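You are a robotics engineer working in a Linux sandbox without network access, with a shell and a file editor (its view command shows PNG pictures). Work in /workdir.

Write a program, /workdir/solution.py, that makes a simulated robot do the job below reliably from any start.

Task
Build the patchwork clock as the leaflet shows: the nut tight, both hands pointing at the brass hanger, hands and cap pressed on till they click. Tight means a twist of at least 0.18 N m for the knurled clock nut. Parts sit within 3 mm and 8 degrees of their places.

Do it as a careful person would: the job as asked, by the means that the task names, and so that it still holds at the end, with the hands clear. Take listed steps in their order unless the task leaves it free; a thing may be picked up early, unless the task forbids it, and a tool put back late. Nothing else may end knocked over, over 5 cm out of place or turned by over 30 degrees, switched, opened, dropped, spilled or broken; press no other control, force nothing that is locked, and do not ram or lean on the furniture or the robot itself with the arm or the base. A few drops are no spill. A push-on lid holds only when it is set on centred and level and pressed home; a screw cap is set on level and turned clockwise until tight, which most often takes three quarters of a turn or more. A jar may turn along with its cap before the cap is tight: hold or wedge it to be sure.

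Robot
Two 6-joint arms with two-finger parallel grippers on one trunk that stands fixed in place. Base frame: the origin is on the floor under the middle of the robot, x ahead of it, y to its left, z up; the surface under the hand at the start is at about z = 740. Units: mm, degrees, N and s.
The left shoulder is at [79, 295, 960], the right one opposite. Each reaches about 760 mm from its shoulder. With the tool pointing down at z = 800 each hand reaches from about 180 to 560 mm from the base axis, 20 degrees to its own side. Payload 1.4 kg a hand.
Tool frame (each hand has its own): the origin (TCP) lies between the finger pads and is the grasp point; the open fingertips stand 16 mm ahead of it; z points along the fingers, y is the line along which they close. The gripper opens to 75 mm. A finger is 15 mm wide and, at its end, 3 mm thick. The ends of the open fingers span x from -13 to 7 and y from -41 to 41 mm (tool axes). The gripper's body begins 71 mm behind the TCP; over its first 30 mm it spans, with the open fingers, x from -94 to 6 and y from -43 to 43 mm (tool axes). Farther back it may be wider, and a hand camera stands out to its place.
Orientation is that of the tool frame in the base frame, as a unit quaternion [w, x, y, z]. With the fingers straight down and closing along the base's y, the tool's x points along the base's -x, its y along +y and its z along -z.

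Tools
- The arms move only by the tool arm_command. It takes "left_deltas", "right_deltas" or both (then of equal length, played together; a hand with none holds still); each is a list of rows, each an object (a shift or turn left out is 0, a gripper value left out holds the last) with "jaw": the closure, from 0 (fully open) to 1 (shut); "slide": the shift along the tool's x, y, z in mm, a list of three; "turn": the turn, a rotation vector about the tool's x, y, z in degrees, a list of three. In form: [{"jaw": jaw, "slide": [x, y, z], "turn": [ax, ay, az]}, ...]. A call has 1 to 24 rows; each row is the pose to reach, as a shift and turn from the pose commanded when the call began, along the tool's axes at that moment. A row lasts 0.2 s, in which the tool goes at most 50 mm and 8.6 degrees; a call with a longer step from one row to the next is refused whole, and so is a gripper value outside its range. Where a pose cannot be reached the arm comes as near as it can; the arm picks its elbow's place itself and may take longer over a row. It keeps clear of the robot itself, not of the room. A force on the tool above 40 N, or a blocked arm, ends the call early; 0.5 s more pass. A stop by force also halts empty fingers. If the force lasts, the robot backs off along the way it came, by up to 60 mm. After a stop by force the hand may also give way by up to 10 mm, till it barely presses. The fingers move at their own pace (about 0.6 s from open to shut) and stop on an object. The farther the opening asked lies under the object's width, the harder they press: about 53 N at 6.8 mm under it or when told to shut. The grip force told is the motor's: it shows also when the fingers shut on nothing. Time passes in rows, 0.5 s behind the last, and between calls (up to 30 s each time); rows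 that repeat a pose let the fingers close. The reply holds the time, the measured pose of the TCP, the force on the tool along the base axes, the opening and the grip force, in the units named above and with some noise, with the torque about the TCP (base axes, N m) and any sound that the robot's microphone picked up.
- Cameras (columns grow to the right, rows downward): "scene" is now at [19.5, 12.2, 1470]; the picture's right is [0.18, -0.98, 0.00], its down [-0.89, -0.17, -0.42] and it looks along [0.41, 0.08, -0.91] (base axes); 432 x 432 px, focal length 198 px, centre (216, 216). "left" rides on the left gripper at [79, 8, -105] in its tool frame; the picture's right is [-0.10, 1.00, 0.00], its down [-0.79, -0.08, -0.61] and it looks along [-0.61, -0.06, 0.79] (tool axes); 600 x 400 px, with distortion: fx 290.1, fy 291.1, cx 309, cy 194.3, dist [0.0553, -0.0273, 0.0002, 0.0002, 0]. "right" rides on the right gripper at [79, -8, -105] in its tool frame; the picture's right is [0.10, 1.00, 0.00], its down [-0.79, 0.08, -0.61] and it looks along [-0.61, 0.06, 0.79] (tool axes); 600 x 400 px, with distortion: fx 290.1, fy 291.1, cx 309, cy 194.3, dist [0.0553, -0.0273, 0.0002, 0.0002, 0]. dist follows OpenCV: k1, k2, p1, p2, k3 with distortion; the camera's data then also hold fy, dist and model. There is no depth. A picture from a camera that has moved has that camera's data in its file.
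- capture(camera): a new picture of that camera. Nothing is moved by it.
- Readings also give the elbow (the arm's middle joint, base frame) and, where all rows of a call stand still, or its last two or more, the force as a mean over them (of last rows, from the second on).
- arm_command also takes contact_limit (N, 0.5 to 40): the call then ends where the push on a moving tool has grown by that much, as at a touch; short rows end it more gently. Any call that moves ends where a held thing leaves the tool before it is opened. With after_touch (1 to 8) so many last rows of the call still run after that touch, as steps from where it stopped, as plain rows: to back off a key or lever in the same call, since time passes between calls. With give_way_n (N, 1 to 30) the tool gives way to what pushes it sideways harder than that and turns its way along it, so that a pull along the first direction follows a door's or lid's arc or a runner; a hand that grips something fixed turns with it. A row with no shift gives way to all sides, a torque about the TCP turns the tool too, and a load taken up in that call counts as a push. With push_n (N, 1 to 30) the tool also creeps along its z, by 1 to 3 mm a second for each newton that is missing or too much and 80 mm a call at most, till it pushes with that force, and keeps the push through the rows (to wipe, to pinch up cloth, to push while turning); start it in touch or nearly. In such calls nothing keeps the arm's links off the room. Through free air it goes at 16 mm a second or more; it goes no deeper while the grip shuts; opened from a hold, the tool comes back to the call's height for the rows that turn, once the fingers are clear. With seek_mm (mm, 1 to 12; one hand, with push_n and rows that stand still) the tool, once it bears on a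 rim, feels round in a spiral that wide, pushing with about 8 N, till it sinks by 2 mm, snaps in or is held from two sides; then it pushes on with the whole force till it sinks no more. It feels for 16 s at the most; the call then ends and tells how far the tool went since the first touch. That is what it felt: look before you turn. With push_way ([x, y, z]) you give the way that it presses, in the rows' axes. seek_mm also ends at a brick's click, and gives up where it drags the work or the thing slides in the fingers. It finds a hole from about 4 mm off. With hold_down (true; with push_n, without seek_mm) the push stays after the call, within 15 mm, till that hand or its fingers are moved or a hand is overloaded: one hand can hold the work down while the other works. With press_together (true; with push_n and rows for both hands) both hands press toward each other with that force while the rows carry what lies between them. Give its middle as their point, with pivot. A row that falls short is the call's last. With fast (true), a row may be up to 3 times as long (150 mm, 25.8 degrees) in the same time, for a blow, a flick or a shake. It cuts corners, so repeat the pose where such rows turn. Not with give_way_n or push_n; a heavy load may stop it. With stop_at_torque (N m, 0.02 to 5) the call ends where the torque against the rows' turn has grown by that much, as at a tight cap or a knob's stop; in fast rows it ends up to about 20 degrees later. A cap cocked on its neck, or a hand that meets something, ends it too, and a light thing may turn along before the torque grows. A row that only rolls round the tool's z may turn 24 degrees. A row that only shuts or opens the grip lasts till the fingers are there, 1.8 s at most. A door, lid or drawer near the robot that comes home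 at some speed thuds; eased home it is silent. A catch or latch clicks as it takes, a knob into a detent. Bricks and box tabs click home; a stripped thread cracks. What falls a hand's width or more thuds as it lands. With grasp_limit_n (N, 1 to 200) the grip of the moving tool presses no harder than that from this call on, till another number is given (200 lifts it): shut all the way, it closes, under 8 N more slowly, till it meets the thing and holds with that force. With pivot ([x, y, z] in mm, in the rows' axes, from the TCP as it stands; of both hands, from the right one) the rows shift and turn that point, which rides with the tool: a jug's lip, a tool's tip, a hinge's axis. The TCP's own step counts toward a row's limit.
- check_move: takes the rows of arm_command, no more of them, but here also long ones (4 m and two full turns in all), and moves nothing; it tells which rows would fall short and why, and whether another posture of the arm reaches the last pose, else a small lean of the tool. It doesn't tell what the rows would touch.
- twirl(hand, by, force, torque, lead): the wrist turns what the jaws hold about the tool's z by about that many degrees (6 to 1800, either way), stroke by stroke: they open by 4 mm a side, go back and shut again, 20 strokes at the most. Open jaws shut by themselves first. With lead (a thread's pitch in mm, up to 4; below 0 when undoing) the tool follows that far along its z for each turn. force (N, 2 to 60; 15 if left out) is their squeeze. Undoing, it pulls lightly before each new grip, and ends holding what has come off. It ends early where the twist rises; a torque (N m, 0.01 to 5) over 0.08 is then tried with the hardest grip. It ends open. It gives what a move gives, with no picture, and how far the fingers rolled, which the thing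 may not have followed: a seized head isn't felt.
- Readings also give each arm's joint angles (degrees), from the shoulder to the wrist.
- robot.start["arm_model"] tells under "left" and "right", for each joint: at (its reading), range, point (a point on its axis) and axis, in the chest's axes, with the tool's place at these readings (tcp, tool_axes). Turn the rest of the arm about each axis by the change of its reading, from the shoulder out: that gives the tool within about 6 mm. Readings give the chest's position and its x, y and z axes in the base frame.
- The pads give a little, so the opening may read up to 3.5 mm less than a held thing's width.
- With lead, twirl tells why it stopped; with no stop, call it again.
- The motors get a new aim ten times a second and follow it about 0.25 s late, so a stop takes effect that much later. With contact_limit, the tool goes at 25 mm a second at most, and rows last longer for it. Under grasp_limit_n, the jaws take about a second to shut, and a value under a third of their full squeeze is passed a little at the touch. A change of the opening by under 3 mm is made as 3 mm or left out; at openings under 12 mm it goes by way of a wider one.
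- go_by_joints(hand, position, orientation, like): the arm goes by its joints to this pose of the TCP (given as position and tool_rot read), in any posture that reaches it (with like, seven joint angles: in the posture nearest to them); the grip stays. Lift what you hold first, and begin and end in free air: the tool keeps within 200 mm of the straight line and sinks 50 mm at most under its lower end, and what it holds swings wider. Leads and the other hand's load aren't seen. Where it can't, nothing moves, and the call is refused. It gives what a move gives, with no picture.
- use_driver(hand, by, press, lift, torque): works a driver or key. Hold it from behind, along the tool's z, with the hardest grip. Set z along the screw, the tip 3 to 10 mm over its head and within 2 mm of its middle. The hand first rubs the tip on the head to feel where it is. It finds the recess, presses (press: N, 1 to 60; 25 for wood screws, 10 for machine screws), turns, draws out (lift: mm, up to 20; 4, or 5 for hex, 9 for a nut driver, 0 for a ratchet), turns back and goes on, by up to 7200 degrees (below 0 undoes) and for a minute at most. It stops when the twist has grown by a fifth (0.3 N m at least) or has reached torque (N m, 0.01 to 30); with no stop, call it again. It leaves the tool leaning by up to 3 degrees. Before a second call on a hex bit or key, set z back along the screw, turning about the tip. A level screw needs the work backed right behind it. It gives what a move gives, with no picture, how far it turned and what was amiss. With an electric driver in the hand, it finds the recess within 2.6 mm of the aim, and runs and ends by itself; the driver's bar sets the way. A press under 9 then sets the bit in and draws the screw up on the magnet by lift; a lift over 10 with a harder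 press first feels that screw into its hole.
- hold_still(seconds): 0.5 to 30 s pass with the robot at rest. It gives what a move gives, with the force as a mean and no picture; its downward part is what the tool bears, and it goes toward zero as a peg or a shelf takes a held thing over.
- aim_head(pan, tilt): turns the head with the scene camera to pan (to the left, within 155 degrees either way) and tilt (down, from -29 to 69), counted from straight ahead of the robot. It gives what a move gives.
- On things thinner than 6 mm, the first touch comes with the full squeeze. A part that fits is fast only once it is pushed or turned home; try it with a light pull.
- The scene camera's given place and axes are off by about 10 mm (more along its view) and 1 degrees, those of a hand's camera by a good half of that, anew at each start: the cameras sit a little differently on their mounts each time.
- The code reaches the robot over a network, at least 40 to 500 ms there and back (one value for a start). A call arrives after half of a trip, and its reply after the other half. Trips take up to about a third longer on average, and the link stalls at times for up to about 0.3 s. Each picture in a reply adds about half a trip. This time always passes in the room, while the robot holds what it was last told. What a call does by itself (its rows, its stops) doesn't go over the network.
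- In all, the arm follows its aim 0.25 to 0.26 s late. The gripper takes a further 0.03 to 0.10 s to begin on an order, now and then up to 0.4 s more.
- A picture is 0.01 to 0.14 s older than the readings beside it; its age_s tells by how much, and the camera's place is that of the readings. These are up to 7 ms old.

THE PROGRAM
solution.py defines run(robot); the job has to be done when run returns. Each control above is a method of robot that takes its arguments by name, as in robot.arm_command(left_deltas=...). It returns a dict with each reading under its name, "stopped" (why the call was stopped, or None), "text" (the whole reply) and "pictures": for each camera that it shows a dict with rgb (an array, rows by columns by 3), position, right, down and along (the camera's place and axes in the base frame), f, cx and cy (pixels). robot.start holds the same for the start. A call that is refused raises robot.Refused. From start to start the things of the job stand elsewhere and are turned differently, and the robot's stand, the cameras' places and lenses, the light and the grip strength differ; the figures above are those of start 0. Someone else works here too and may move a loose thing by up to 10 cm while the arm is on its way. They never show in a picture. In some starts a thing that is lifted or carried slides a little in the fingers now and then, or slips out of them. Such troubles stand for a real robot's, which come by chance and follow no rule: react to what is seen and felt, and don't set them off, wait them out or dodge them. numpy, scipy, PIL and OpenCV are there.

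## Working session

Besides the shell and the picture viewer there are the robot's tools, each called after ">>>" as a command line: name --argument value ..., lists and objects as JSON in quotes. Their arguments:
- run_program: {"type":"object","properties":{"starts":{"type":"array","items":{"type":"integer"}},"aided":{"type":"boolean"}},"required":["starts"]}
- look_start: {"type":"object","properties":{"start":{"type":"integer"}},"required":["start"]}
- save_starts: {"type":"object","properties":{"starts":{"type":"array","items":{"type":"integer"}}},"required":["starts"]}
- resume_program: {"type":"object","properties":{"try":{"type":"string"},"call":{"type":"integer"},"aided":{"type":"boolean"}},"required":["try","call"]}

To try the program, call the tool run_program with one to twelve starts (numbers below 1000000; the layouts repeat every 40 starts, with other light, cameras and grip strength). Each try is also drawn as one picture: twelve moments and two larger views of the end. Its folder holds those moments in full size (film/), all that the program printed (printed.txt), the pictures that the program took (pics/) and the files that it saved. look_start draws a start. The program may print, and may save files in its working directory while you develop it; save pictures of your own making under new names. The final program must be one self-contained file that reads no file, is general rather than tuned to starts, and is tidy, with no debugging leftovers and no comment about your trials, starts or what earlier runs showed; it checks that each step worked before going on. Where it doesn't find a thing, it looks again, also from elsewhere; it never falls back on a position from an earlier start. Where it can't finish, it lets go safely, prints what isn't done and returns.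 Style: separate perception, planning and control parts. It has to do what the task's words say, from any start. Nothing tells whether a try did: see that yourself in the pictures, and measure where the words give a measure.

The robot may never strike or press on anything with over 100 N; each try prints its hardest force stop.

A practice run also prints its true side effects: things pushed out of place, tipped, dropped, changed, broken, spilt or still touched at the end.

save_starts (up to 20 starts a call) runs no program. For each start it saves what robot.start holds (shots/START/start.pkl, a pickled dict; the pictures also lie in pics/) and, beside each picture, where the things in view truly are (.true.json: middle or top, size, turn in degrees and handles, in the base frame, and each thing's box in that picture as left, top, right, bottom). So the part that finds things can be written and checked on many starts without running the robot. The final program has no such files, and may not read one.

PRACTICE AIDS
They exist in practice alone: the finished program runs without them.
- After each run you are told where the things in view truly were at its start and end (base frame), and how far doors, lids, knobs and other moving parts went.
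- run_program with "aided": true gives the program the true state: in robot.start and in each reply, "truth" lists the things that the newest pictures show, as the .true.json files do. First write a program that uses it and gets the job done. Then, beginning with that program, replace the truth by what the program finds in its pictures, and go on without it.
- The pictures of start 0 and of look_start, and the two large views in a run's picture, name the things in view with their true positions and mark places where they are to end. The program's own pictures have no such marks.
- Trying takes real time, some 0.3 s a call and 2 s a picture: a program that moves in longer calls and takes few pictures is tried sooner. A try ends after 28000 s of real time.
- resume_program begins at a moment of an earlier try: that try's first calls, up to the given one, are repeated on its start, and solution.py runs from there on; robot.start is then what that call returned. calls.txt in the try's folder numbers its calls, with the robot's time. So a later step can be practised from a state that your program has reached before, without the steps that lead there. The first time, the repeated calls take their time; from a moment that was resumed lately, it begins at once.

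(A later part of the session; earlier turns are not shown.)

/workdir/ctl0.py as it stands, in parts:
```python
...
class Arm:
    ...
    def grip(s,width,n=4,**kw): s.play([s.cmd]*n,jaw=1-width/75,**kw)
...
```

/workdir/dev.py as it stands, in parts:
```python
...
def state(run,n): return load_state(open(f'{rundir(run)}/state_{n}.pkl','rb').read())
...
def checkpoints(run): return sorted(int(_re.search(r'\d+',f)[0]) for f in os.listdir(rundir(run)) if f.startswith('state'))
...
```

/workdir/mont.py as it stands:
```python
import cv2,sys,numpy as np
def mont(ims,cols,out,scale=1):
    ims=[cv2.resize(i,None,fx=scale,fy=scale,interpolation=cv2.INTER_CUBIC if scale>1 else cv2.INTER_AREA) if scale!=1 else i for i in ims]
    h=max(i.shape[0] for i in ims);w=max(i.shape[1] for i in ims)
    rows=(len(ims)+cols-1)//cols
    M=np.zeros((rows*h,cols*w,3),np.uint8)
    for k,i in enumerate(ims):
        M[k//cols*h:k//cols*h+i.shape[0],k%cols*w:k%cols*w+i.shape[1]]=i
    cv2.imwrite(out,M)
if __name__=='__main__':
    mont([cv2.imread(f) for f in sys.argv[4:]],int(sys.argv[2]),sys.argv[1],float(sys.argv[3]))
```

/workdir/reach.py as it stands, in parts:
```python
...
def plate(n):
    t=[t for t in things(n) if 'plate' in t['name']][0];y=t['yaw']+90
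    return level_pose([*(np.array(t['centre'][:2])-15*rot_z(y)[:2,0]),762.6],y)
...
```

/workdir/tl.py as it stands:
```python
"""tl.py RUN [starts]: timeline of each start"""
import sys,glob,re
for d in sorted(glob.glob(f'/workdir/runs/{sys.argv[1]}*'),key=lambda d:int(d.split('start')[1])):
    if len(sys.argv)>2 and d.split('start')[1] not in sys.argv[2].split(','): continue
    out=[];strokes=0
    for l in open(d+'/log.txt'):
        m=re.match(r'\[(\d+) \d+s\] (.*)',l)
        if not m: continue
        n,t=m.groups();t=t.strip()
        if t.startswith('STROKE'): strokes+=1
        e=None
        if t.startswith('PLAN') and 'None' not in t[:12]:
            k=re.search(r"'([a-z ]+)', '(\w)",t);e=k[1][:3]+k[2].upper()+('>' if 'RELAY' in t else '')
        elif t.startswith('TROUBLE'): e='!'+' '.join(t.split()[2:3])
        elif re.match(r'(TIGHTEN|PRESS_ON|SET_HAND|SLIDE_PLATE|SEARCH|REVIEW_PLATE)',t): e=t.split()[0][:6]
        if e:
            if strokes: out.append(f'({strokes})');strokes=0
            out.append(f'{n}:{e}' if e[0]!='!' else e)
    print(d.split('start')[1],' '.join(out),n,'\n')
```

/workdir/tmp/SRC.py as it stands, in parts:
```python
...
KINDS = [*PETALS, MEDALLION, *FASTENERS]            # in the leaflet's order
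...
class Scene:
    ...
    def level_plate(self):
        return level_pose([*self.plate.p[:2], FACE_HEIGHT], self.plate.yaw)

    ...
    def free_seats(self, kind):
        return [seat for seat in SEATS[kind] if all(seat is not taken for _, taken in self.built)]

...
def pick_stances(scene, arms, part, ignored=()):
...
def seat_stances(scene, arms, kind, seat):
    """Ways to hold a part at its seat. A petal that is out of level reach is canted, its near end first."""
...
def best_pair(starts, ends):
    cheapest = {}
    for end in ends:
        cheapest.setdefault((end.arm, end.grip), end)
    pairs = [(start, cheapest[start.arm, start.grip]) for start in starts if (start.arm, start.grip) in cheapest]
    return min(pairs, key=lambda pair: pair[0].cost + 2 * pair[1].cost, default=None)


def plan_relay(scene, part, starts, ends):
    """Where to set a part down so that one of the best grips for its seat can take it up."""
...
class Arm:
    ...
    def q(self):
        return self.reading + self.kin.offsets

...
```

```bash
cd /workdir && cat hooks.py | head -150; ls
```

```text
def hooks():
    def rel(b): return b.scene.plate.inverse() @ b.hold.where
    def on_seat(b):
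        r = rel(b)
        if b.hold.kind.is_petal: r = min(PETAL_SEATS, key=lambda s: np.linalg.norm(s.p - r.p)).inverse() @ r
        return pz(r)
    def true_rel(b):
        T = getattr(SPY, 'truth', None) or []
        P = [t for t in T if 'plate' in t['name']]
        if not P: return ''
        y = P[0]['yaw'] + 90; P = level_pose([*(np.array(P[0]['centre'][:2]) - 15 * rot_z(y)[:2, 0]), 764], y)
        t = min(T, key=lambda t: np.linalg.norm(np.array(t['centre']) - b.hold.where.p) + 99 * (b.hold.kind.name.split()[0] not in t['name']))
        r = P.inverse() @ level_pose(np.array(t['centre']) - UP * t['size'][2] / 2, t['yaw'] + 90)
        if b.hold.kind.is_hand: r = r @ Pose([-(b.hold.kind.radius - 9) / 2, 0, 0])
        if b.hold.kind.is_petal: r = min(PETAL_SEATS, key=lambda s: np.linalg.norm(s.p - r.p)).inverse() @ r
        return f'TRUE {r.p.round(1)} {r.yaw:.0f} tilt {t["tilt"]}'
    wrap_('Builder', 'take_stock', None, lambda r, c, b: (log('offsets', [a.kin.offsets for a in b.arms], 'plate', b.scene.plate.p, b.scene.plate.yaw), [log(' part', p.kind.name, p.pose.p, round(p.pose.yaw)) for p in b.scene.loose]))
    wrap_(None, 'plan_carry', lambda *a, **k: (checkpoint(B, 'plan ' + (a[2][0].kind.name if a[2] else '-')), time.process_time())[1],
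          lambda r, c, *a, **k: log('PLAN', r and (r.part.kind.name, r.start.arm.side, 'lean', r.start.grip.lean, 'exact', r.start.grip.exact, 'cramp %.0f' % r.start.cramp, 'from', r.part.pose.p, 'to', r.end.pose.p, 'seat' if r.seat else 'RELAY', 'q', r.start.q.round(), r.end.q.round()), '%.1fs' % (time.process_time() - c)))
    wrap_('Builder', 'sight_part', lambda b, arm, part: part.pose, lambda r, c, b, arm, part: log(' sight', c.step_to(r)))
    wrap_('Hold', 'measure', None, lambda r, c, h, v, *a, **k: log('  hold', pz(h.tool_for(Pose()).inverse().inverse() @ h.grip.tool.inverse()), 'ag %.2f' % h.agreement, 'w', h.arm.opening))
    wrap_('Builder', 'sight_plate', lambda b, *a, **k: b.scene.plate, lambda r, c, b, *a, **k: log('  plate', c.step_to(b.scene.plate), *((on_seat(b), true_rel(b)) if b.hold and not b.hold.kind.is_petal else ())))
    wrap_('Builder', 'observe', None, lambda r, c, b, *a, **k: log(' on seat', on_seat(b), true_rel(b)))
    wrap_('Arm', 'can_reach', None, lambda r, c, *a, **k: log('  can_reach', r))
    wrap_('Arm', 'step', lambda a, t, w: a.reading.copy(), lambda r, c, a, t, w: log('   step', *[f'J{j+1}{"+" if w[j] > 0 else "-"} want {t[j]:.2f} got {a.reading[j] - c[j]:.2f} (bias {a.bias[j]:.2f} lag {a.step_lag[j]:.2f})' for j in np.flatnonzero(w)], 'others %.2f' % abs((a.reading - c)[w == 0]).max()))
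    wrap_('Arm', 'poise', lambda *a: SPY.n, lambda r, c, a, p, place, *x: log('  poised in', SPY.n - c, a.misses(p, place)[[0, 3]], 'gap %.1f' % (a.tool(p)[2] - place[2])))
    wrap_('Search', 'next_stroke', None, lambda r, c, s, o, h, *a: log(' STROKE from', o, 'to', s.end[:2], 'handy', h[:2]))
    wrap_('Arm', 'drag', lambda a, *x: a.reading.copy(), lambda r, c, a, p, sh, f: log('   drag pull %.1f' % f, 'moved', a.reading - c))
    wrap_('Arm', 'line', None, lambda r, c, a, goal, *x, **k: log('   line miss', goal.step_to(a.tool), 'F', a.force))
    wrap_('Arm', 'sink', None, lambda r, c, a, p, h, *x, **k: log('  sink left %.2f' % (a.tool(p)[2] - h), B.hold and on_seat(B)))
    wrap_('Arm', 'squeeze', None, lambda r, c, a, f: log(' squeeze', a.opening))
    wrap_('Builder', 'travel', None, lambda r, c, b, a, goal, *x, **k: log('  travel miss', a.side, goal.step_to(a.tool)))
    for n in ('pick', 'set_down', 'fit_petal', 'thread_on', 'release', 'fit_on_shaft', 'free_hands', 'search', 'inspect', 'review_plate', 'sweep', 'slide_plate', 'set_hand', 'tighten', 'press_on'):
        wrap_('Builder', n, lambda b, *a, n=n, **k: (log(n.upper()), n.startswith('fit') and checkpoint(b, n)), None)
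    wrap_(None, 'find_strays', None, lambda r, c, v, k, *a: log(' STRAYS', k.name, [(p.p, round(p.tilt), round(p.yaw)) for p in r]))
    wrap_('Builder', 'carry')
    wrap_('Builder', 'feel_for', lambda b, s, p, m, d, n: log('FEEL', b.hold.kind.name, 'mouth z %.1f depth %.1f' % (m[2], d)), lambda r, c, b, s, p, m, *x: log('FELT', r, b.scene.plate.inverse()(b.hold.where(p)) - m, true_rel(b)))
    wrap_('Arm', 'wiggle', lambda a, p, f: a.tool(p), lambda r, c, a, p, f: log('   wiggle moved', B.scene.plate.R.T @ (a.tool(p) - c), 'F', a.force))
    wrap_('Arm', 'get_in_step', None, lambda r, c, a: log('   in step', a.side))
    wrap_('Builder', 'lower', None, lambda r, c, b, **k: log('LOWERED', on_seat(b), true_rel(b)))
    wrap_('Hold', 'correct_height', None, lambda r, c, h, e: log('  corrected %.2f' % e))
    wrap_('Arm', 'press', None, lambda r, c, a, p, f, *x, **k: log('PRESS', f[2], 'F', a.force, 'at', B.scene.plate.inverse()(a.tool(p)), 'lead %.0f' % (a.kin.forward(a.command).p - a.kin.forward(a.reading).p)[2], 'w', a.opening))
    wrap_('Builder', 'tighten', lambda b: checkpoint(b, 'tighten'))
    wrap_('Builder', 'press_on', lambda b, k: checkpoint(b, 'press_on ' + k.name))
    wrap_('Builder', 'snug_up', None, lambda r, c, b, a, m: log('SNUG', r, '%.2f' % a.twist_felt))
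    wrap_('Builder', 'calibrate', None, lambda r, c, b, v: log('CALIBRATE', r))
    wrap_('Arm', 'twist', None, lambda r, c, a, p, ang, push=0, **k: push and log('TWIST', ang, push, 'J6 defl %.2f' % (a.command - a.slack)[5], 'T', a.torque, 'F', a.force, 'w', a.opening, 'at', B.scene.plate.inverse()(a.tool(p))))
    wrap_('Builder', 'grip_on_shaft', None, lambda r, c, b, st, f: log('GRIP', b.scene.plate.inverse()(st.arm.tool(r)), 'yaw %.1f' % b.scene.plate.yaw, tr('plate', 'd clock nut')))
    wrap_('Builder', 'shows_seated', None, lambda r, c, b, s, kind, *a, **k: log(' SEATED', kind.name, r, len(s), b.scene.skews.get(kind, '')))
    wrap_(None, 'fit_part', None, lambda r, c, v, kind, start, *a, **k: log('    fit', kind.name, fz(r), (start.inverse() @ r.pose).p, to_rotvec(start.R.T @ r.pose.R)))
    wrap_(None, 'fit_plate', None, lambda r, c, *a, **k: log('    fit plate', fz(r)) if B.scene.loose or B.scene.built else None)
HOOKS.append(hooks)
_run = run
def run(robot):
    global SPY, B, STATE
    _, STATE_N, STATE = min(STATES, key=lambda s: abs(s[0] - robot.start.get('clock', 0))) if STATES and robot.start.get('clock', 1) > 0.5 else (0, 0, None)
    SPY = Spy(robot, STATE_N); install(); t = time.process_time()
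    try:
        if STATE:
            B = load_state(zlib.decompress(base64.b64decode(STATE)), SPY)
            log('RESUMED', robot.start.get('clock'))
        else:
            B = Builder(SPY)
        main(B)
    except Exception:
        log(traceback.format_exc()); print(traceback.format_exc()[-200:])
    try: checkpoint(B, 'end')
    except Exception as e: print('no checkpoint', e)
    print('calls', SPY.n, 'clock', SPY.clock, 'cpu %.0f' % (time.process_time() - t))
def tr(*names): return [(t['centre'], t['yaw'], t['tilt']) for n in names for t in getattr(SPY, 'truth', []) if n in t['name']]
__pycache__
an1.py
an2.py
an3.py
an4.py
an5.py
an6.py
base0.py
base1.py
build.py
cal0.py
ctl0.py
dev.py
e1.py
e2.py
e3.py
ed.py
ent.py
fails.py
fing0.py
fing1.py
fitplate.py
harness.py
hooks.py
kin0.py
lg
lint.py
main1.py
main2.py
main3.py
main4.py
main5.py
main_all.py
mkbench.py
mont.py
pics
probe.py
reach.py
runs
sf.py
shapefit.py
shots
show.py
solution.py
src
src_036
start0
t1.py
t10.py
t11.py
t12.py
t13.py
t14.py
t15.py
t16.py
t2.py
t3.py
t4.py
t5.py
t6.py
t7.py
t8.py
t9.py
tb2.py
tb3.py
tbench.py
tcal.py
tcal2.py
tfar.py
tfar2.py
thand1.py
tkin1.py
tkin2.py
tkin3.py
tkin4.py
tkin5.py
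tl.py
tlag.py
tmed0.py
tmed1.py
tmp
tnear.py
tpl.py
tpl2.py
tpl3.py
tpl4.py
tplat.py
tplate.py
tplmove.py
tru.py
tseat.py
tseat2.py
tsp.py
tstock.py
tsz.py
ttrace.py
util.py
vis0.py
zoom.py
```

```bash
cd /workdir && cat > trel.py <<'E'
from dev import *
run,n,kn=sys.argv[1],int(sys.argv[2]),sys.argv[3]
B=state(run,n); sc=B.scene
kind=[k for k in KINDS if k.name.startswith(kn)][0]
print('plate',sc.plate.p,sc.plate.yaw,'spread',cv2.convexHull(sc.spread)[:,0])
for p in sc.loose: print(' ',p.kind.name,p.pose.p,round(p.pose.yaw))
def d(s): return f'{s.arm.side} lean {s.grip.lean} ex {s.grip.exact} span {s.grip.span} cost {s.cost:.1f} q {s.q.round()}'
for part in [p for p in sc.loose if p.kind is kind]:
    st=pick_stances(sc,B.arms,part); print('PART',part.pose.p,len(st),[d(s) for s in st[:3]])
    for seat in sc.free_seats(kind):
        en=seat_stances(sc,B.arms,kind,seat); print('  SEAT',(sc.level_plate@seat).p,len(en),[d(s) for s in en[:3]])
        if st and en:
            pr=best_pair(st,en); print('   pair',pr and (d(pr[0]),d(pr[1])))
            t=time.time();pl=plan_relay(sc,part,st,en); print('   relay',pl and (pl.end.pose.p,pl.end.pose.yaw,d(pl.start),d(pl.end),pl.cost),time.time()-t)
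E
python trel.py 037_start15 197 red; python -c "
from dev import *
print(checkpoints('037_start5'))"; W=220 ./lg 037_start5 "PLAN|TROUBLE" 900 1300
```

```text
plate [487.05 157.19 763.04] 5.258405024201506 spread [[ 752.06 -128.22]
 [ 697.04  316.33]
 [ 513.59  505.61]
 [ 348.79  392.98]
 [ 310.21  247.49]
 [ 289.06 -425.17]
 [ 536.84 -337.12]]
  green petal [453.77 290.77 740.  ] -33
  blue petal [566.24 328.6  740.  ] -146
  nut [370.85 200.21 740.  ] 0
  yellow petal [698.39 -26.18 740.  ] -158
  cap [ 752.06 -128.22  740.  ] 0
  pink petal [697.04 316.33 740.  ] -116
  blue petal [ 592.2  -146.96  740.  ] 31
  green petal [ 443.62 -271.84  740.  ] 145
  yellow petal [501.66 426.58 740.  ] 15
  purple petal [366.64  -8.45 740.  ] -12
  purple petal [353.87  97.1  740.  ] 105
  pink petal [525.03 -72.03 740.  ] -17
  medallion [348.79 392.98 740.  ] 0
  minute hand [ 518.26 -252.36  740.  ] 97
  red petal [513.59 505.61 740.  ] -52
  hour hand [394.19 -80.17 740.  ] -110
  red petal [ 308.44 -140.8   740.  ] 40
PART [513.59 505.61 740.  ] 40 ['left lean 35 ex False span 36.3 cost 7.0 q [ 16.  66. -35.  64.  35. -99.]', 'left lean 45 ex False span 57.5 cost 8.3 q [ 18.  45.  17.  -6.  30. -34.]', 'left lean 40 ex False span 36.3 cost 8.9 q [  14.   69.  -38.   68.   40. -102.]']
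  SEAT [540.32 162.1  763.5 ] 7 ['left lean 20 ex True span 58.9 cost 0.7 q [-14.  55. -21.  50. -19.  69.]', 'left lean 15 ex True span 58.9 cost 1.7 q [-16.  57. -25.  54. -14.  68.]', 'left lean 25 ex True span 58.9 cost 1.7 q [-13.  54. -18.  47. -24.  70.]']
   pair ('left lean 20 ex True span 58.9 cost 33.2 q [ 24.  51.  -7.  27.   5. -13.]', 'left lean 20 ex True span 58.9 cost 6.6 q [ -19.   65.  -42.   75.   18. -115.]')
   relay (array([370., 320., 740.]), 119.99999999999999, 'left lean 35 ex False span 36.3 cost 7.0 q [ 16.  66. -35.  64.  35. -99.]', 'left lean 35 ex False span 36.3 cost 7.0 q [ 19.  27.  40.  27. -35.  95.]', np.float64(15.86073128958094)) 0.6572980880737305
  SEAT [433.77 152.29 763.5 ] 5 ['left lean 20 ex True span 58.9 cost 0.6 q [-20.  34.  16.  32. -18.  64.]', 'left lean 15 ex True span 58.9 cost 1.6 q [-22.  36.  13.  35. -14.  62.]', 'left lean 25 ex True span 58.9 cost 1.7 q [-18.  33.  18.  29. -23.  65.]']
   pair ('left lean 30 ex True span 58.9 cost 12.1 q [ 23.  45.   8.   9.   8. -12.]', 'left lean 30 ex True span 58.9 cost 2.7 q [-15.  33.  21.  26. -28.  66.]')
   relay (array([430., 380., 740.]), -80.00000000000003, 'left lean 35 ex False span 36.3 cost 7.0 q [ 16.  66. -35.  64.  35. -99.]', 'left lean 35 ex False span 36.3 cost 6.8 q [ -0.  36.  23.  28.  35. -84.]', np.float64(15.15195160612485)) 0.6818456649780273
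PART [ 308.44 -140.8   740.  ] 57 ['right lean 20 ex True span 58.9 cost 0.9 q [ 38.  24.  41.  26. -19.  88.]', 'right lean 20 ex True span 58.9 cost 1.1 q [  30.   25.   38.   31.   20. -100.]', 'right lean 15 ex True span 58.9 cost 1.9 q [ 35.  24.  41.  25. -14.  85.]']
  SEAT [540.32 162.1  763.5 ] 7 ['left lean 20 ex True span 58.9 cost 0.7 q [-14.  55. -21.  50. -19.  69.]', 'left lean 15 ex True span 58.9 cost 1.7 q [-16.  57. -25.  54. -14.  68.]', 'left lean 25 ex True span 58.9 cost 1.7 q [-13.  54. -18.  47. -24.  70.]']
   pair None
   relay (array([ 310., -140.,  740.]), 40.0, 'right lean 20 ex True span 58.9 cost 0.9 q [ 38.  24.  41.  26. -19.  88.]', 'right lean 20 ex True span 58.9 cost 0.9 q [ 38.  24.  40.  26. -19.  88.]', np.float64(3.3820429969280763)) 0.37553906440734863
  SEAT [433.77 152.29 763.5 ] 5 ['left lean 20 ex True span 58.9 cost 0.6 q [-20.  34.  16.  32. -18.  64.]', 'left lean 15 ex True span 58.9 cost 1.6 q [-22.  36.  13.  35. -14.  62.]', 'left lean 25 ex True span 58.9 cost 1.7 q [-18.  33.  18.  29. -23.  65.]']
   pair None
   relay (array([ 310., -120.,  740.]), -160.00000000000003, 'right lean 20 ex True span 58.9 cost 0.9 q [ 38.  24.  41.  26. -19.  88.]', 'right lean 20 ex True span 58.9 cost 0.8 q [ 33.  24.  40.  22.  20. -76.]', np.float64(3.090129710757053)) 0.23093605041503906
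[76, 93, 117, 133, 148, 161, 210, 236, 255, 269, 281, 296, 322, 338, 352, 371, 389, 417, 429, 449, 461, 476, 499, 517, 540, 557, 574, 589, 623, 667, 685, 707, 730, 756, 894, 938, 961, 980, 1002, 1026, 1050, 1073, 1097, 1125, 1145, 1170, 1197, 1236]
[931 2200s] TROUBLE in twist the left arm stopped: stopped in row 3 (left hand: the torque grew by the amount asked; the commanded pose is now the measured one
[938 2213s] PLAN (hour hand, right, lean, 5, exact, True, cramp 0, from, [ 450.21, -297.5 , 740. ], to, [ 310., -120., 740.], RELAY, q, [ 1., 46., 5., 35., 0., -1.], [37., 33., 29., 24., 1., -3.] 0.6s
[961 2266s] PLAN (hour hand, left, lean, 5, exact, True, cramp 0, from, [ 308.68, -120.44, 740. ], to, [391.76, 63. , 793.5 ], seat, q, [-54., 65., -33., 59., 4., -94.], [-33., 47., -11., 50., 1., -22.] 0.2s
[1002 2354s] PLAN (minute hand, right, lean, 20, exact, True, cramp 0, from, [ 465.35, -452.22, 740. ], to, [ 310., -140., 740.], RELAY, q, [-18., 47., 1., 39., -20., 79.], [ 32., 22., 48., 3., 10., -27.] 0.5s
[1026 2410s] PLAN (minute hand, right, lean, 5, exact, True, cramp 0, from, [ 308.76, -141.84, 740. ], to, [ 310., -140., 740.], RELAY, q, [34., 30., 33., 23., 1., -6.], [34., 31., 32., 23., 1., -6.] 0.5s
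[1050 2454s] PLAN (minute hand, right, lean, 5, exact, True, cramp 0, from, [ 308.11, -142.76, 740. ], to, [ 310., -140., 740.], RELAY, q, [34., 30., 33., 23., 1., -6.], [34., 31., 32., 23., 1., -6.] 0.5s
[1073 2497s] PLAN (minute hand, right, lean, 5, exact, True, cramp 0, from, [ 308.15, -142.38, 740. ], to, [ 310., -140., 740.], RELAY, q, [34., 30., 33., 23., 1., -6.], [34., 31., 32., 23., 1., -6.] 0.4s
[1097 2540s] PLAN (minute hand, right, lean, 5, exact, True, cramp 0, from, [ 307.8, -143.7, 740. ], to, [ 310., -140., 740.], RELAY, q, [34., 30., 33., 22., 1., -6.], [34., 31., 32., 23., 1., -6.] 0.5s
[1125 2593s] PLAN (minute hand, right, lean, 5, exact, True, cramp 0, from, [ 307.31, -141.68, 740. ], to, [ 310., -140., 740.], RELAY, q, [34., 30., 33., 22., 1., -6.], [34., 31., 32., 23., 1., -6.] 0.5s
[1145 2629s] PLAN (minute hand, right, lean, 5, exact, True, cramp 0, from, [ 305.75, -140.78, 740. ], to, [ 310., -140., 740.], RELAY, q, [34., 30., 33., 22., 1., -6.], [34., 31., 32., 23., 1., -6.] 0.4s
[1170 2674s] PLAN (minute hand, right, lean, 5, exact, True, cramp 0, from, [ 307.02, -141.74, 740. ], to, [ 310., -140., 740.], RELAY, q, [34., 30., 33., 22., 1., -6.], [34., 31., 32., 23., 1., -6.] 0.5s
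[1197 2724s] PLAN (minute hand, right, lean, 5, exact, True, cramp 0, from, [ 307.01, -141.9 , 740. ], to, [ 310., -140., 740.], RELAY, q, [34., 30., 33., 22., 1., -6.], [34., 31., 32., 23., 1., -6.] 0.3s
```

```bash
cd /workdir && python tl.py 037 2 | head -5; W=220 ./lg 037_start2 "PLAN|TROUBLE|PICK|SEARCH|INSPECT|STRAYS|SWEEP|can_reach|TEXT" 780 900; cat tsp.py
```

```text
2 77:redR (4) 117:redL (1) 147:yelL (3) 181:yelR (2) 216:greL (2) 253:greL> 276:greR (4) 315:bluR (1) 342:bluL (2) 376:purL (4) 412:purR (2) 450:pinL (4) 489:pinR> 515:pinL (6) 582:REVIEW 588:medL (1) 635:nutL (2) 682:TIGHTE !twist 810:houR> !sight_part 816:SEARCH 822:houR> !sight_part 825:SEARCH !travel 830:REVIEW 838:SEARCH 846:houR> !sight_part 848:SEARCH 854:houR> !sight_part 857:SEARCH 863:houR> !sight_part 866:SEARCH !travel 871:REVIEW 879:SEARCH 887:houR> !sight_part 889:SEARCH 895:houR> !sight_part 910 

[802 1702s] TEXT arm_command stopped in row 3 (left hand: the torque grew by the amount asked; the commanded pose is now the measured one stopped in row 3 (left hand: the torque grew by the amount asked; the commanded po
[802 1702s] TROUBLE in twist the left arm stopped: stopped in row 3 (left hand: the torque grew by the amount asked; the commanded pose is now the measured one
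[810 1715s] PLAN (hour hand, right, lean, -25, exact, False, cramp 9, from, [ 192.77, -264.89, 740. ], to, [ 290., -100., 740.], RELAY, q, [-1., 31., 48., 36., 8., 18.], [38., 56., -5., 65., 5., 9.] 0.8s
[813 1722s] TEXT check_move None every row is in reach
[813 1722s] can_reach True
[813 1722s] PICK
[816 1732s] TROUBLE in sight_part the hour hand is no longer there
[816 1732s] SEARCH
[816 1732s] INSPECT
[822 1744s] STRAYS hour hand [([ 193.18, -267.97, 739.54], 3, 93]
[822 1744s] PLAN (hour hand, right, lean, -25, exact, False, cramp 8, from, [ 193.18, -267.97, 740. ], to, [ 250., -100., 740.], RELAY, q, [19., 33., 45., 38., -2., -5.], [ 55., 50., 7., 58., -6., -16.] 0.7s
[823 1744s] TEXT check_move None every row is in reach
[823 1744s] can_reach True
[823 1744s] PICK
[825 1751s] TROUBLE in sight_part the hour hand is no longer there
[825 1751s] SEARCH
[825 1751s] INSPECT
[826 1753s] TEXT arm_command stopped in row 3 (right hand: the arm was blocked (arm near the robots body; the commanded pose is now the measured one stopped in row 3 (right hand: the arm was blocked (arm near the robots 
[826 1753s] TROUBLE in travel the right arm stopped: stopped in row 3 (right hand: the arm was blocked (arm near the robots body; the commanded pose is now the measured one
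[838 1781s] SEARCH
[838 1781s] INSPECT
[846 1799s] STRAYS hour hand [([ 192.66, -267.86, 741.01], 2, 93]
[846 1799s] PLAN (hour hand, right, lean, -25, exact, False, cramp 0, from, [ 192.66, -267.86, 740. ], to, [ 270., -120., 740.], RELAY, q, [ 9., 33., 45., 38., 3., 5.], [44., 52., 4., 60., -2., -6.] 0.8s
[846 1799s] PICK
[848 1808s] TROUBLE in sight_part the hour hand is no longer there
[848 1808s] SEARCH
[848 1808s] INSPECT
[854 1821s] STRAYS hour hand [([ 193.16, -268.02, 739.99], 3, 93]
[854 1821s] PLAN (hour hand, right, lean, -25, exact, False, cramp 8, from, [ 193.16, -268.02, 740. ], to, [ 290., -100., 740.], RELAY, q, [-1., 31., 48., 36., 8., 17.], [38., 56., -5., 65., 5., 9.] 0.5s
[855 1821s] TEXT check_move None every row is in reach
[855 1821s] can_reach True
[855 1821s] PICK
[857 1826s] TROUBLE in sight_part the hour hand is no longer there
[857 1826s] SEARCH
[857 1826s] INSPECT
[863 1839s] STRAYS hour hand [([ 193.28, -267.87, 739.32], 1, 93]
[863 1839s] PLAN (hour hand, right, lean, -25, exact, False, cramp 8, from, [ 193.28, -267.87, 740. ], to, [ 250., -100., 740.], RELAY, q, [19., 33., 45., 38., -2., -5.], [ 55., 50., 7., 58., -6., -16.] 0.5s
[864 1839s] TEXT check_move None every row is in reach
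[864 1839s] can_reach True
[864 1839s] PICK
[866 1844s] TROUBLE in sight_part the hour hand is no longer there
[866 1844s] SEARCH
[866 1844s] INSPECT
[867 1846s] TEXT arm_command stopped in row 3 (right hand: the arm was blocked (arm near the robots body; the commanded pose is now the measured one stopped in row 3 (right hand: the arm was blocked (arm near the robots 
[867 1846s] TROUBLE in travel the right arm stopped: stopped in row 3 (right hand: the arm was blocked (arm near the robots body; the commanded pose is now the measured one
[879 1874s] SEARCH
[879 1874s] INSPECT
[887 1893s] STRAYS hour hand [([ 192.74, -267.24, 739.19], 3, 93]
[887 1893s] PLAN (hour hand, right, lean, -25, exact, False, cramp 0, from, [ 192.74, -267.24, 740. ], to, [ 270., -120., 740.], RELAY, q, [ 9., 33., 45., 38., 3., 6.], [44., 52., 4., 60., -2., -6.] 0.9s
[887 1893s] PICK
[889 1899s] TROUBLE in sight_part the hour hand is no longer there
[889 1899s] SEARCH
[889 1899s] INSPECT
[895 1912s] STRAYS hour hand [([ 193.25, -268.01, 740.19], 2, 93]
[895 1912s] PLAN (hour hand, right, lean, -25, exact, False, cramp 8, from, [ 193.25, -268.01, 740. ], to, [ 290., -100., 740.], RELAY, q, [-1., 31., 48., 36., 7., 16.], [38., 56., -5., 65., 5., 9.] 0.9s
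[896 1912s] TEXT check_move None every row is in reach
[896 1912s] can_reach True
[896 1912s] PICK
[898 1921s] TROUBLE in sight_part the hour hand is no longer there
from dev import *
import sys
run=sys.argv[1]; R=replies(run)
for n in map(int,sys.argv[2].split(',')):
    b=state_before(run,n); r=R[n]; side=r['kw']['camera']; arm=[a for a in b.arms if a.side==side][0]
    v=view_of(arm,r)
    kind=[k for k in KINDS if k.name.startswith(sys.argv[3])][0]
    hidden=v.hidden(); feats=part_features(v,kind,hidden)
    print(n,'tool',arm.tool.p,'q',arm.q, [(p.pose.p,round(p.pose.yaw)) for p in b.scene.loose if p.kind is kind], [(t['centre'],t['yaw']+90) for t in r.get('truth',[]) if kind.colour in t['name']])
    for pixels in blobs(colour_mask(v,kind)&~hidden,12):
        spot=v.on_plane(pixels.mean(0),740+kind.height)[0]
        patch=Patch(v,pixels,hidden)
        start=max(patch_pose(v,kind,pixels,740),key=lambda pose:patch.overlap(kind.at(pose)))
        fit=fit_outlines(v,feats,start,[10,10,kind.depth_spread,.3,.3,30],(8,4,2,2))
        print('  blob',len(pixels),spot,'share %.2f'%patch.share_of(kind,spot),'ov %.2f'%patch.overlap(kind.at(fit.pose)),fz(fit),fit.pose.p,round(fit.pose.yaw))
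```

```bash
cd /workdir && sed -n 1,330p src/c_perception.py
```

```text
# ======================================================================== perception

# colour: hue, hue tolerance, least saturation, least and greatest value, all relative to the bare table
COLOURS = {"red": (0, 10, 0.36, 0.10, 9), "yellow": (51, 12, 0.42, 0.25, 9), "green": (116, 32, 0.26, 0.05, 9),
           "blue": (221, 20, 0.20, 0.10, 9), "purple": (269, 22, 0.22, 0.10, 9), "pink": (336, 14, 0.13, 0.15, 9),
           "brass": (35, 12, 0.55, 0.08, 1.2), "orange": (19, 10, 0.45, 0.08, 9), "wood": (39, 17, 0.14, 0.35, 9),
           "cream": (48, 28, 0.045, 0.80, 9)}


def ramp(x, middle, width):
    return np.clip((x - middle) / width + 0.5, 0, 1)


def sample(image, uv):
    uv = np.asarray(uv, np.float32)
    return cv2.remap(image, uv[..., 0], uv[..., 1], cv2.INTER_LINEAR, borderMode=cv2.BORDER_REPLICATE)


def fill_hulls(outlines, shape):
    out = np.zeros(shape, np.uint8)
    for uv in outlines:
        cv2.fillConvexPoly(out, cv2.convexHull(np.round(np.clip(uv, -3000, 3000) * 8).astype(np.int32)), 1, shift=3)
    return out


def table_colour(rgb, guess=None):
    """The colour of the bare table: the commonest light grey in the picture."""
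    pixels = rgb[:260:4, ::4].reshape(-1, 3).astype(float) + 1
    white = np.ones(3) if guess is None else guess / guess.mean()
    for tolerance in ((0.22, 0.10, 0.05) if guess is None else (0.07,)):
        balanced = pixels / white
        grey = pixels[(np.ptp(balanced, axis=1) < tolerance * balanced.max(1)) & (balanced.min(1) > 75)]
        if len(grey) < 150:
            return np.full(3, 190.0) if guess is None else guess
        colour = np.median(grey, axis=0)
        white = colour / colour.mean()
    return colour


class View:
    """A hand camera's picture, with the joint readings and the poses of the tool and the camera."""

    def __init__(self, picture, reading, tool, mount, opening, white):
        self.fx, self.fy = picture["f"], picture.get("fy", picture["f"])
        self.cx, self.cy = picture["cx"], picture["cy"]
        self.dist = np.array(picture.get("dist", np.zeros(5)), float)
        self.picture, self.raw = picture, picture["rgb"]
        self.size = np.array(self.raw.shape[1::-1])
        self.reading, self.opening = reading, opening
        level = table_colour(self.raw, white).mean() / white.mean()
        self.rgb = (self.raw / (white * level)).astype(np.float32)
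        self.hsv = cv2.cvtColor(cv2.GaussianBlur(self.rgb, (0, 0), 0.6), cv2.COLOR_RGB2HSV)
        self.place(tool, mount)

    def place(self, tool, mount):
        self.tool, self.camera = tool, tool @ mount
        pixels = np.stack(np.meshgrid(*(np.arange(1.5, size, 4) for size in self.size)), -1)
        spots = [self.on_plane(pixels, min(height, self.camera.p[2])) for height in PLATFORM_HEIGHTS]
        beyond = np.min([np.maximum(s[:, 0] - PLATFORM_FRONT, abs(s[:, 1]) - PLATFORM_END) for s in spots], axis=0)
        beyond = cv2.resize(beyond.reshape(len(pixels), -1), self.raw.shape[1::-1])
        black = cv2.dilate((self.likeness("black") > 0.5).astype(np.uint8), np.ones((5, 5)))
        self.platform = beyond < np.where(black, 18, -10)

    def local(self, points):
        return (np.asarray(points, float) - self.camera.p) @ self.camera.R

    def lens(self, X):
        """Pixels of points given in the camera's axes."""
        depth = np.maximum(X[..., 2], 5.0)
        x, y = X[..., 0] / depth, X[..., 1] / depth
        r2 = np.minimum(x * x + y * y, 2.2)
        k1, k2, p1, p2, k3 = self.dist
        gain = 1 + r2 * (k1 + r2 * (k2 + r2 * k3))
        return np.stack([self.fx * (x * gain + 2 * p1 * x * y + p2 * (r2 + 2 * x * x)) + self.cx,
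                         self.fy * (y * gain + p1 * (r2 + 2 * y * y) + 2 * p2 * x * y) + self.cy], -1)

    def project(self, points):
        return self.lens(self.local(points))

    def rays(self, uv):
        matrix = np.array([[self.fx, 0, self.cx], [0, self.fy, self.cy], [0, 0, 1]])
        flat = cv2.undistortPoints(np.asarray(uv, float).reshape(-1, 1, 2), matrix, self.dist).reshape(-1, 2)
        return np.c_[flat, np.ones(len(flat))] @ self.camera.R.T

    def on_plane(self, uv, height):
        """Where the rays of these pixels meet a level plane; far away for rays that miss it."""
        rays = self.rays(uv)
        return self.camera.p + rays * ((height - self.camera.p[2]) / np.minimum(rays[:, 2:], -0.02))

    def inside(self, uv, border=4):
        return np.all((uv > border) & (uv < self.size - 1 - border), axis=-1)

    def mask(self, solids, grow=0):
        """The pixels that convex solids, given in the room's frame, cover."""
        out = fill_hulls([self.project(solid) for solid in solids], self.raw.shape[:2])
        if grow:
            out = cv2.dilate(out, cv2.getStructuringElement(cv2.MORPH_ELLIPSE, (2 * grow + 1,) * 2))
        return out > 0

    def hidden(self, solids=(), grow=3):
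        """The pixels behind the robot's platform, the gripper or the given solids."""
        return self.platform | self.mask([self.tool(s) for s in gripper_solids(self.opening)] + list(solids), grow)

    def covered(self, mask, uv):
        ij = np.clip(np.round(uv).astype(int), 0, self.size - 1)
        return mask[ij[..., 1], ij[..., 0]]

    def likeness(self, colour):
        """For each pixel, from 0 to 1, how much it looks like this colour."""
        hue, saturation, value = np.moveaxis(self.hsv, 2, 0)
        if colour in ("black", "blacker than shade"):
            light = ramp(value, 0.48, 0.3) if colour == "black" else ramp(np.log(value + 0.02), -1.2, 2.0)
            return (1 - light) * (1 - ramp(saturation * value, 0.13, 0.08))
        if colour == "dark":
            around = cv2.blur(cv2.morphologyEx(value, cv2.MORPH_CLOSE, np.ones((35, 35))), (15, 15))
            return 1 - ramp(value / (around + 0.01), 0.62, 0.6)
        centre, tolerance, least, darkest, lightest = COLOURS[colour]
        like = ramp(tolerance - abs(wrap(hue - centre)), 0, 0.6 * tolerance) * ramp(saturation, least, 0.7 * least)
        like *= ramp(value, darkest, 0.1) * (1 - ramp(value, lightest, 0.2))
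        if colour == "cream":
            like *= 1 - ramp(saturation, 0.25, 0.06)
        return like


def outline_samples(view, solid, pose, spacing):
    """Points along a convex solid's outline in the picture: in its own frame, as pixels, and outward normals."""
    X = view.local(pose(solid))
    flat = X[:, :2] / np.maximum(X[:, 2:], 5.0) * view.fx
    corners = cv2.convexHull(flat.astype(np.float32), returnPoints=False, clockwise=False).ravel()
    ring = np.r_[corners, corners[0]]
    run = np.r_[0, np.cumsum(np.linalg.norm(np.diff(flat[ring], axis=0), axis=1))]
    at = np.linspace(0, run[-1], int(np.clip(run[-1] / spacing, 8, 250)), endpoint=False) + 0.3
    edge = np.clip(np.searchsorted(run, at) - 1, 0, len(corners) - 1)
    along = solid[ring[edge + 1]] - solid[ring[edge]]
    points = solid[ring[edge]] + along * ((at - run[edge]) / (np.diff(run)[edge] + 1e-9))[:, None]
    uv = view.project(pose(points))
    tangent = view.project(pose(points + 0.01 * along)) - uv
    tangent /= np.linalg.norm(tangent, axis=1, keepdims=True) + 1e-12
    return points, uv, np.c_[tangent[:, 1], -tangent[:, 0]]


def find_edges(view, likeness, uv, normals, reach):
    """How far along each normal the likeness ends (pixels), and whether it clearly does; with none, any edge will do."""
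    step = 0.25
    offsets = np.arange(-reach - 2, reach + 2 + step, step)
    path = uv[:, None] + normals[:, None] * offsets[None, :, None]
    colour = sample(view.rgb, path)
    slope = np.linalg.norm(colour[:, 11:-5] - colour[:, 5:-11], axis=2)
    if likeness is None:
        fall = worth = np.ones_like(slope)
    else:
        like = sample(likeness, path)
        fall = like[:, :-16] - like[:, 16:]
        worth = np.maximum(fall, 0) * (1.1 - like[:, 16:]) ** 2
    offsets = offsets[8:-8]
    best = (worth * slope * (1 - 0.3 * abs(offsets) / reach)).argmax(1)
    rows = np.arange(len(uv))
    peak = slope[rows, best]
    weight = np.maximum(slope - 0.6 * peak[:, None], 0) * (abs(offsets - offsets[best][:, None]) < 1.3)
    shift = (weight * offsets).sum(1) / (weight.sum(1) + 1e-9)
    return shift, (fall[rows, best] > 0.24) & (peak > 0.04) & (best > 0) & (best < len(offsets) - 1)


class Feature:
    """A convex solid whose outline shows against a different colour, unless the given pixels hide it."""

    def __init__(self, solid, likeness, hidden, spacing=2.5):
        self.solid, self.likeness, self.hidden, self.spacing = solid, likeness, hidden, spacing


class Fit:
    """A fitted pose, the share of the visible outline that agrees with it, and how firmly it is fixed."""

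    def __init__(self, pose, agreement=0.0, points=0, visible=0.0, information=None):
        self.pose, self.agreement, self.points, self.visible = pose, agreement, points, visible
        self.information = np.zeros((6, 6)) if information is None else information


def match_outlines(view, features_at, pose, reach):
    """Model points, the edge pixels found for them, their normals, and the counts in view and in all."""
    found, in_view, total = [], 0, 0
    for feature in features_at(pose):
        points, uv, normals = outline_samples(view, feature.solid, pose, feature.spacing)
        total += len(uv)
        keep = view.inside(uv) & ~view.covered(feature.hidden, uv)
        if not keep.any():
            continue
        points, uv, normals = points[keep], uv[keep], normals[keep]
        in_view += len(uv)
        shift, clear = find_edges(view, feature.likeness, uv, normals, reach)
        edges = uv + normals * shift[:, None]
        clear &= ~view.covered(feature.hidden, edges)
        found.append(np.c_[points, edges, normals][clear])
    found = np.vstack(found) if found else np.zeros((0, 7))
    return found[:, :3], found[:, 3:5], found[:, 5:], in_view, total


def fit_outlines(view, features_at, start, spread, reaches=(6, 3, 2), axes=np.eye(3)):
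    """Refines a pose until the features' outlines lie on the picture's edges.

    spread: how far it may lie from the start, as three shifts (mm) and three turns (degrees) along the axes.
    """
    pixel_noise = 0.7
    both = np.kron(np.eye(2), axes)
    stiffness = both @ np.diag(1 / np.square(spread)) @ both.T
    pose, fit = start, Fit(start)
    for reach in reaches:
        points, edges, normals, in_view, total = match_outlines(view, features_at, pose, reach)
        if len(points) < 6:
            return Fit(pose, visible=in_view / max(total, 1))

        def misfit(trial):
            return ((view.project(trial(points)) - edges) * normals).sum(1)

        for scale in (reach / 2, reach / 3, reach / 4):
            error = misfit(pose)
            J = np.column_stack([(misfit(pose.nudged(0.02 * axis)) - error) / 0.02 for axis in np.eye(6)])
            weight = 1 / (1 + (error / scale) ** 2) / pixel_noise ** 2
            information = J.T @ (J * weight[:, None])
            pull = J.T @ (weight * error) + stiffness @ start.step_to(pose)
            pose = pose.nudged(-np.linalg.solve(information + stiffness, pull))
        agreeing = int((abs(misfit(pose)) < 0.9).sum())
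        fit = Fit(pose, agreeing / in_view, agreeing, in_view / total, information)
    return fit


def part_features(view, kind, hidden):
    """A function that lists the outlines of a part at a given pose."""
    if kind is MEDALLION:
        foot, face = (cylinder(kind.radius, height, height, 36) for height in (0, kind.height))
        hole = Feature(cylinder(kind.hole, kind.height, kind.height, 16), view.likeness("dark"), hidden, 1.2)
        return lambda pose: [hole, Feature(face, None, hidden, 3.5),
                             Feature(foot, None, hidden | view.mask([pose(face)], 2), 3.5)]
    like = view.likeness("blacker than shade" if kind.is_hand else kind.colour)

    def features_at(pose):
        if len(kind.solids) == 1:
            return [Feature(kind.solids[0], like, hidden, 2.5 if kind.is_petal else 1.5)]
        hub, blade = kind.solids
        return [Feature(hub, like, hidden | view.mask([pose(blade)], 2), 1.2),
                Feature(blade, like, hidden | view.mask([pose(hub)], 2))]
    return features_at


def fit_part(view, kind, start, spread, behind=(), reaches=(6, 3, 2), axes=np.eye(3)):
    """Fits a part near a given pose; behind: solids that may hide some of it."""
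    return fit_outlines(view, part_features(view, kind, view.hidden(behind, 2)), start, spread, reaches, axes)


def apparent_shift(view, solid, pose, other):
    """How far apart (mm, across the line of sight) a solid's corners show in two poses."""
    pixels = np.sqrt(np.square(view.project(pose(solid)) - view.project(other(solid))).sum(1).mean())
    return float(pixels * view.local(pose.p)[2] / view.fx)


def seated_pose(view, kind, pose, behind):
    """A part's pose if the picture shows it in the given one, a hand perhaps a little turned; else None."""
    starts = [pose @ level_pose([0, 0, 0], yaw) for yaw in (range(-24, 25, 6) if kind.is_hand else [0])]
    fit = max((fit_part(view, kind, start, [1.5, 1.5, 1.5, 3, 3, 3], behind, (8, 4, 2)) for start in starts),
              key=lambda fit: fit.points * fit.agreement)
    seen = Pose(fit.pose.p, pose.R) if kind.is_hand else fit.pose
    return fit.pose if fit.agreement > 0.45 and apparent_shift(view, kind.solids[0], pose, seen) < 2.6 else None


def fit_plate(view, start, spread, built=(), others=(), reaches=(6, 3, 2)):
    """Fits the plate by its rim, hanger, bare ribs and seated petals.

    built: the kinds and seats of the parts on it; others: solids in the room that may hide some of it.
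    """
    petals = [(kind, seat) for kind, seat in built if kind.is_petal]
    petals.sort(key=lambda petal: np.linalg.norm(start(petal[1].p) - view.camera.p))
    middle = SHAFT + [solid for kind, seat in built if not kind.is_petal for solid in kind.at(seat)]
    like = {colour: view.likeness(colour) for colour in {"wood", "dark", "brass"} | {k.colour for k, _ in petals}}

    def features_at(pose):
        hidden = view.hidden([pose(solid) for solid in middle] + list(others))
        features = []
        for kind, seat in petals:
            features.append(Feature(seat(PETAL_BODY), like[kind.colour], hidden, 5))
            hidden = hidden | view.mask([pose(seat(PETAL_BODY))], 2)
        return features + [Feature(rib, like["dark"], hidden) for rib in RIBS] + [
            Feature(PLATE_DISC, like["wood"], hidden | view.mask([pose(HANGER)], 3), 5),
            Feature(HANGER, like["brass"], hidden | view.mask([pose(PLATE_DISC)], 3), 4)]
    return fit_outlines(view, features_at, start, spread, reaches)


def refit_plate(view, level, built, others=()):
    """Fits a plate that may have been nudged since it was last seen in this level pose."""
    fits = []
    for shift in ([0, 0, 0], [12, 0, 0], [-12, 0, 0], [0, 12, 0], [0, -12, 0]):
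        fits.append(fit_plate(view, level.shifted(shift), [5, 5, 4, 0.5, 0.5, 1.5], built, others, (24, 12, 6, 3, 2)))
        if fits[-1].agreement > 0.6:
            break
    return max(fits, key=lambda fit: fit.agreement)


def find_plate(view, around, reach, built=()):
    """Looks for the plate within reach of a point: a coloured disc on the bare table, then its turn."""
    cell, hidden = 4.0, view.hidden()
    steps = np.arange(-reach - 120, reach + 121, cell)
    grid = np.stack(np.meshgrid(around[0] + steps, around[1] + steps, [FACE_HEIGHT], indexing="ij"), -1)[:, :, 0]

    def evidence(image, points):
        uv = view.project(points)
        seen = view.inside(uv) & ~view.covered(hidden, uv)
        return (2 * sample(image, uv.reshape(-1, uv.shape[-2], 2)).reshape(seen.shape) - 1) * seen

    radius = np.hypot(*np.meshgrid(*[np.arange(-120, 121, cell)] * 2))
    pattern = ((radius > 35) & (radius < 90)) - 1.3 * ((radius > 101) & (radius < 120))
    scores = cv2.matchTemplate(evidence(ramp(view.hsv[..., 1], 0.14, 0.08), grid).astype(np.float32),
                               pattern.astype(np.float32), cv2.TM_CCORR) / abs(pattern).sum()
    marks = [("brass", np.array([[x, y, -2] for x in (103, 110, 117) for y in (-7, 7)]))]
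    for rib, seat in zip(RIBS, PETAL_SEATS):
        seated = [kind.colour for kind, place in built if place is seat]
        marks.append((seated[0], seat([[0, 0, 11], [15, 0, 11]])) if seated
                     else ("dark", seat([[-1, 0, 4], [9, 0, 4]])))
    like = {colour: cv2.GaussianBlur(view.likeness(colour), (0, 0), 1.5) for colour, _ in marks}
    shifts = np.array([[x, y, 0] for x in range(-9, 10, 3) for y in range(-9, 10, 3)])
    turns = np.array([rot_z(yaw) for yaw in range(0, 360, 3)])
    best = None
    for _ in range(3):
        row, column = np.unravel_index(scores.argmax(), scores.shape)
        if scores[row, column] < 0.25:
            break
        scores[max(row - 15, 0):row + 15, max(column - 15, 0):column + 15] = -1
        middles = grid[row + 30, column + 30] + shifts
        votes = sum(evidence(like[colour], middles[:, None, None] + points @ turns.transpose(0, 2, 1)).sum(2)
                    for colour, points in marks)
        shift, turn = np.unravel_index(votes.argmax(), votes.shape)
```

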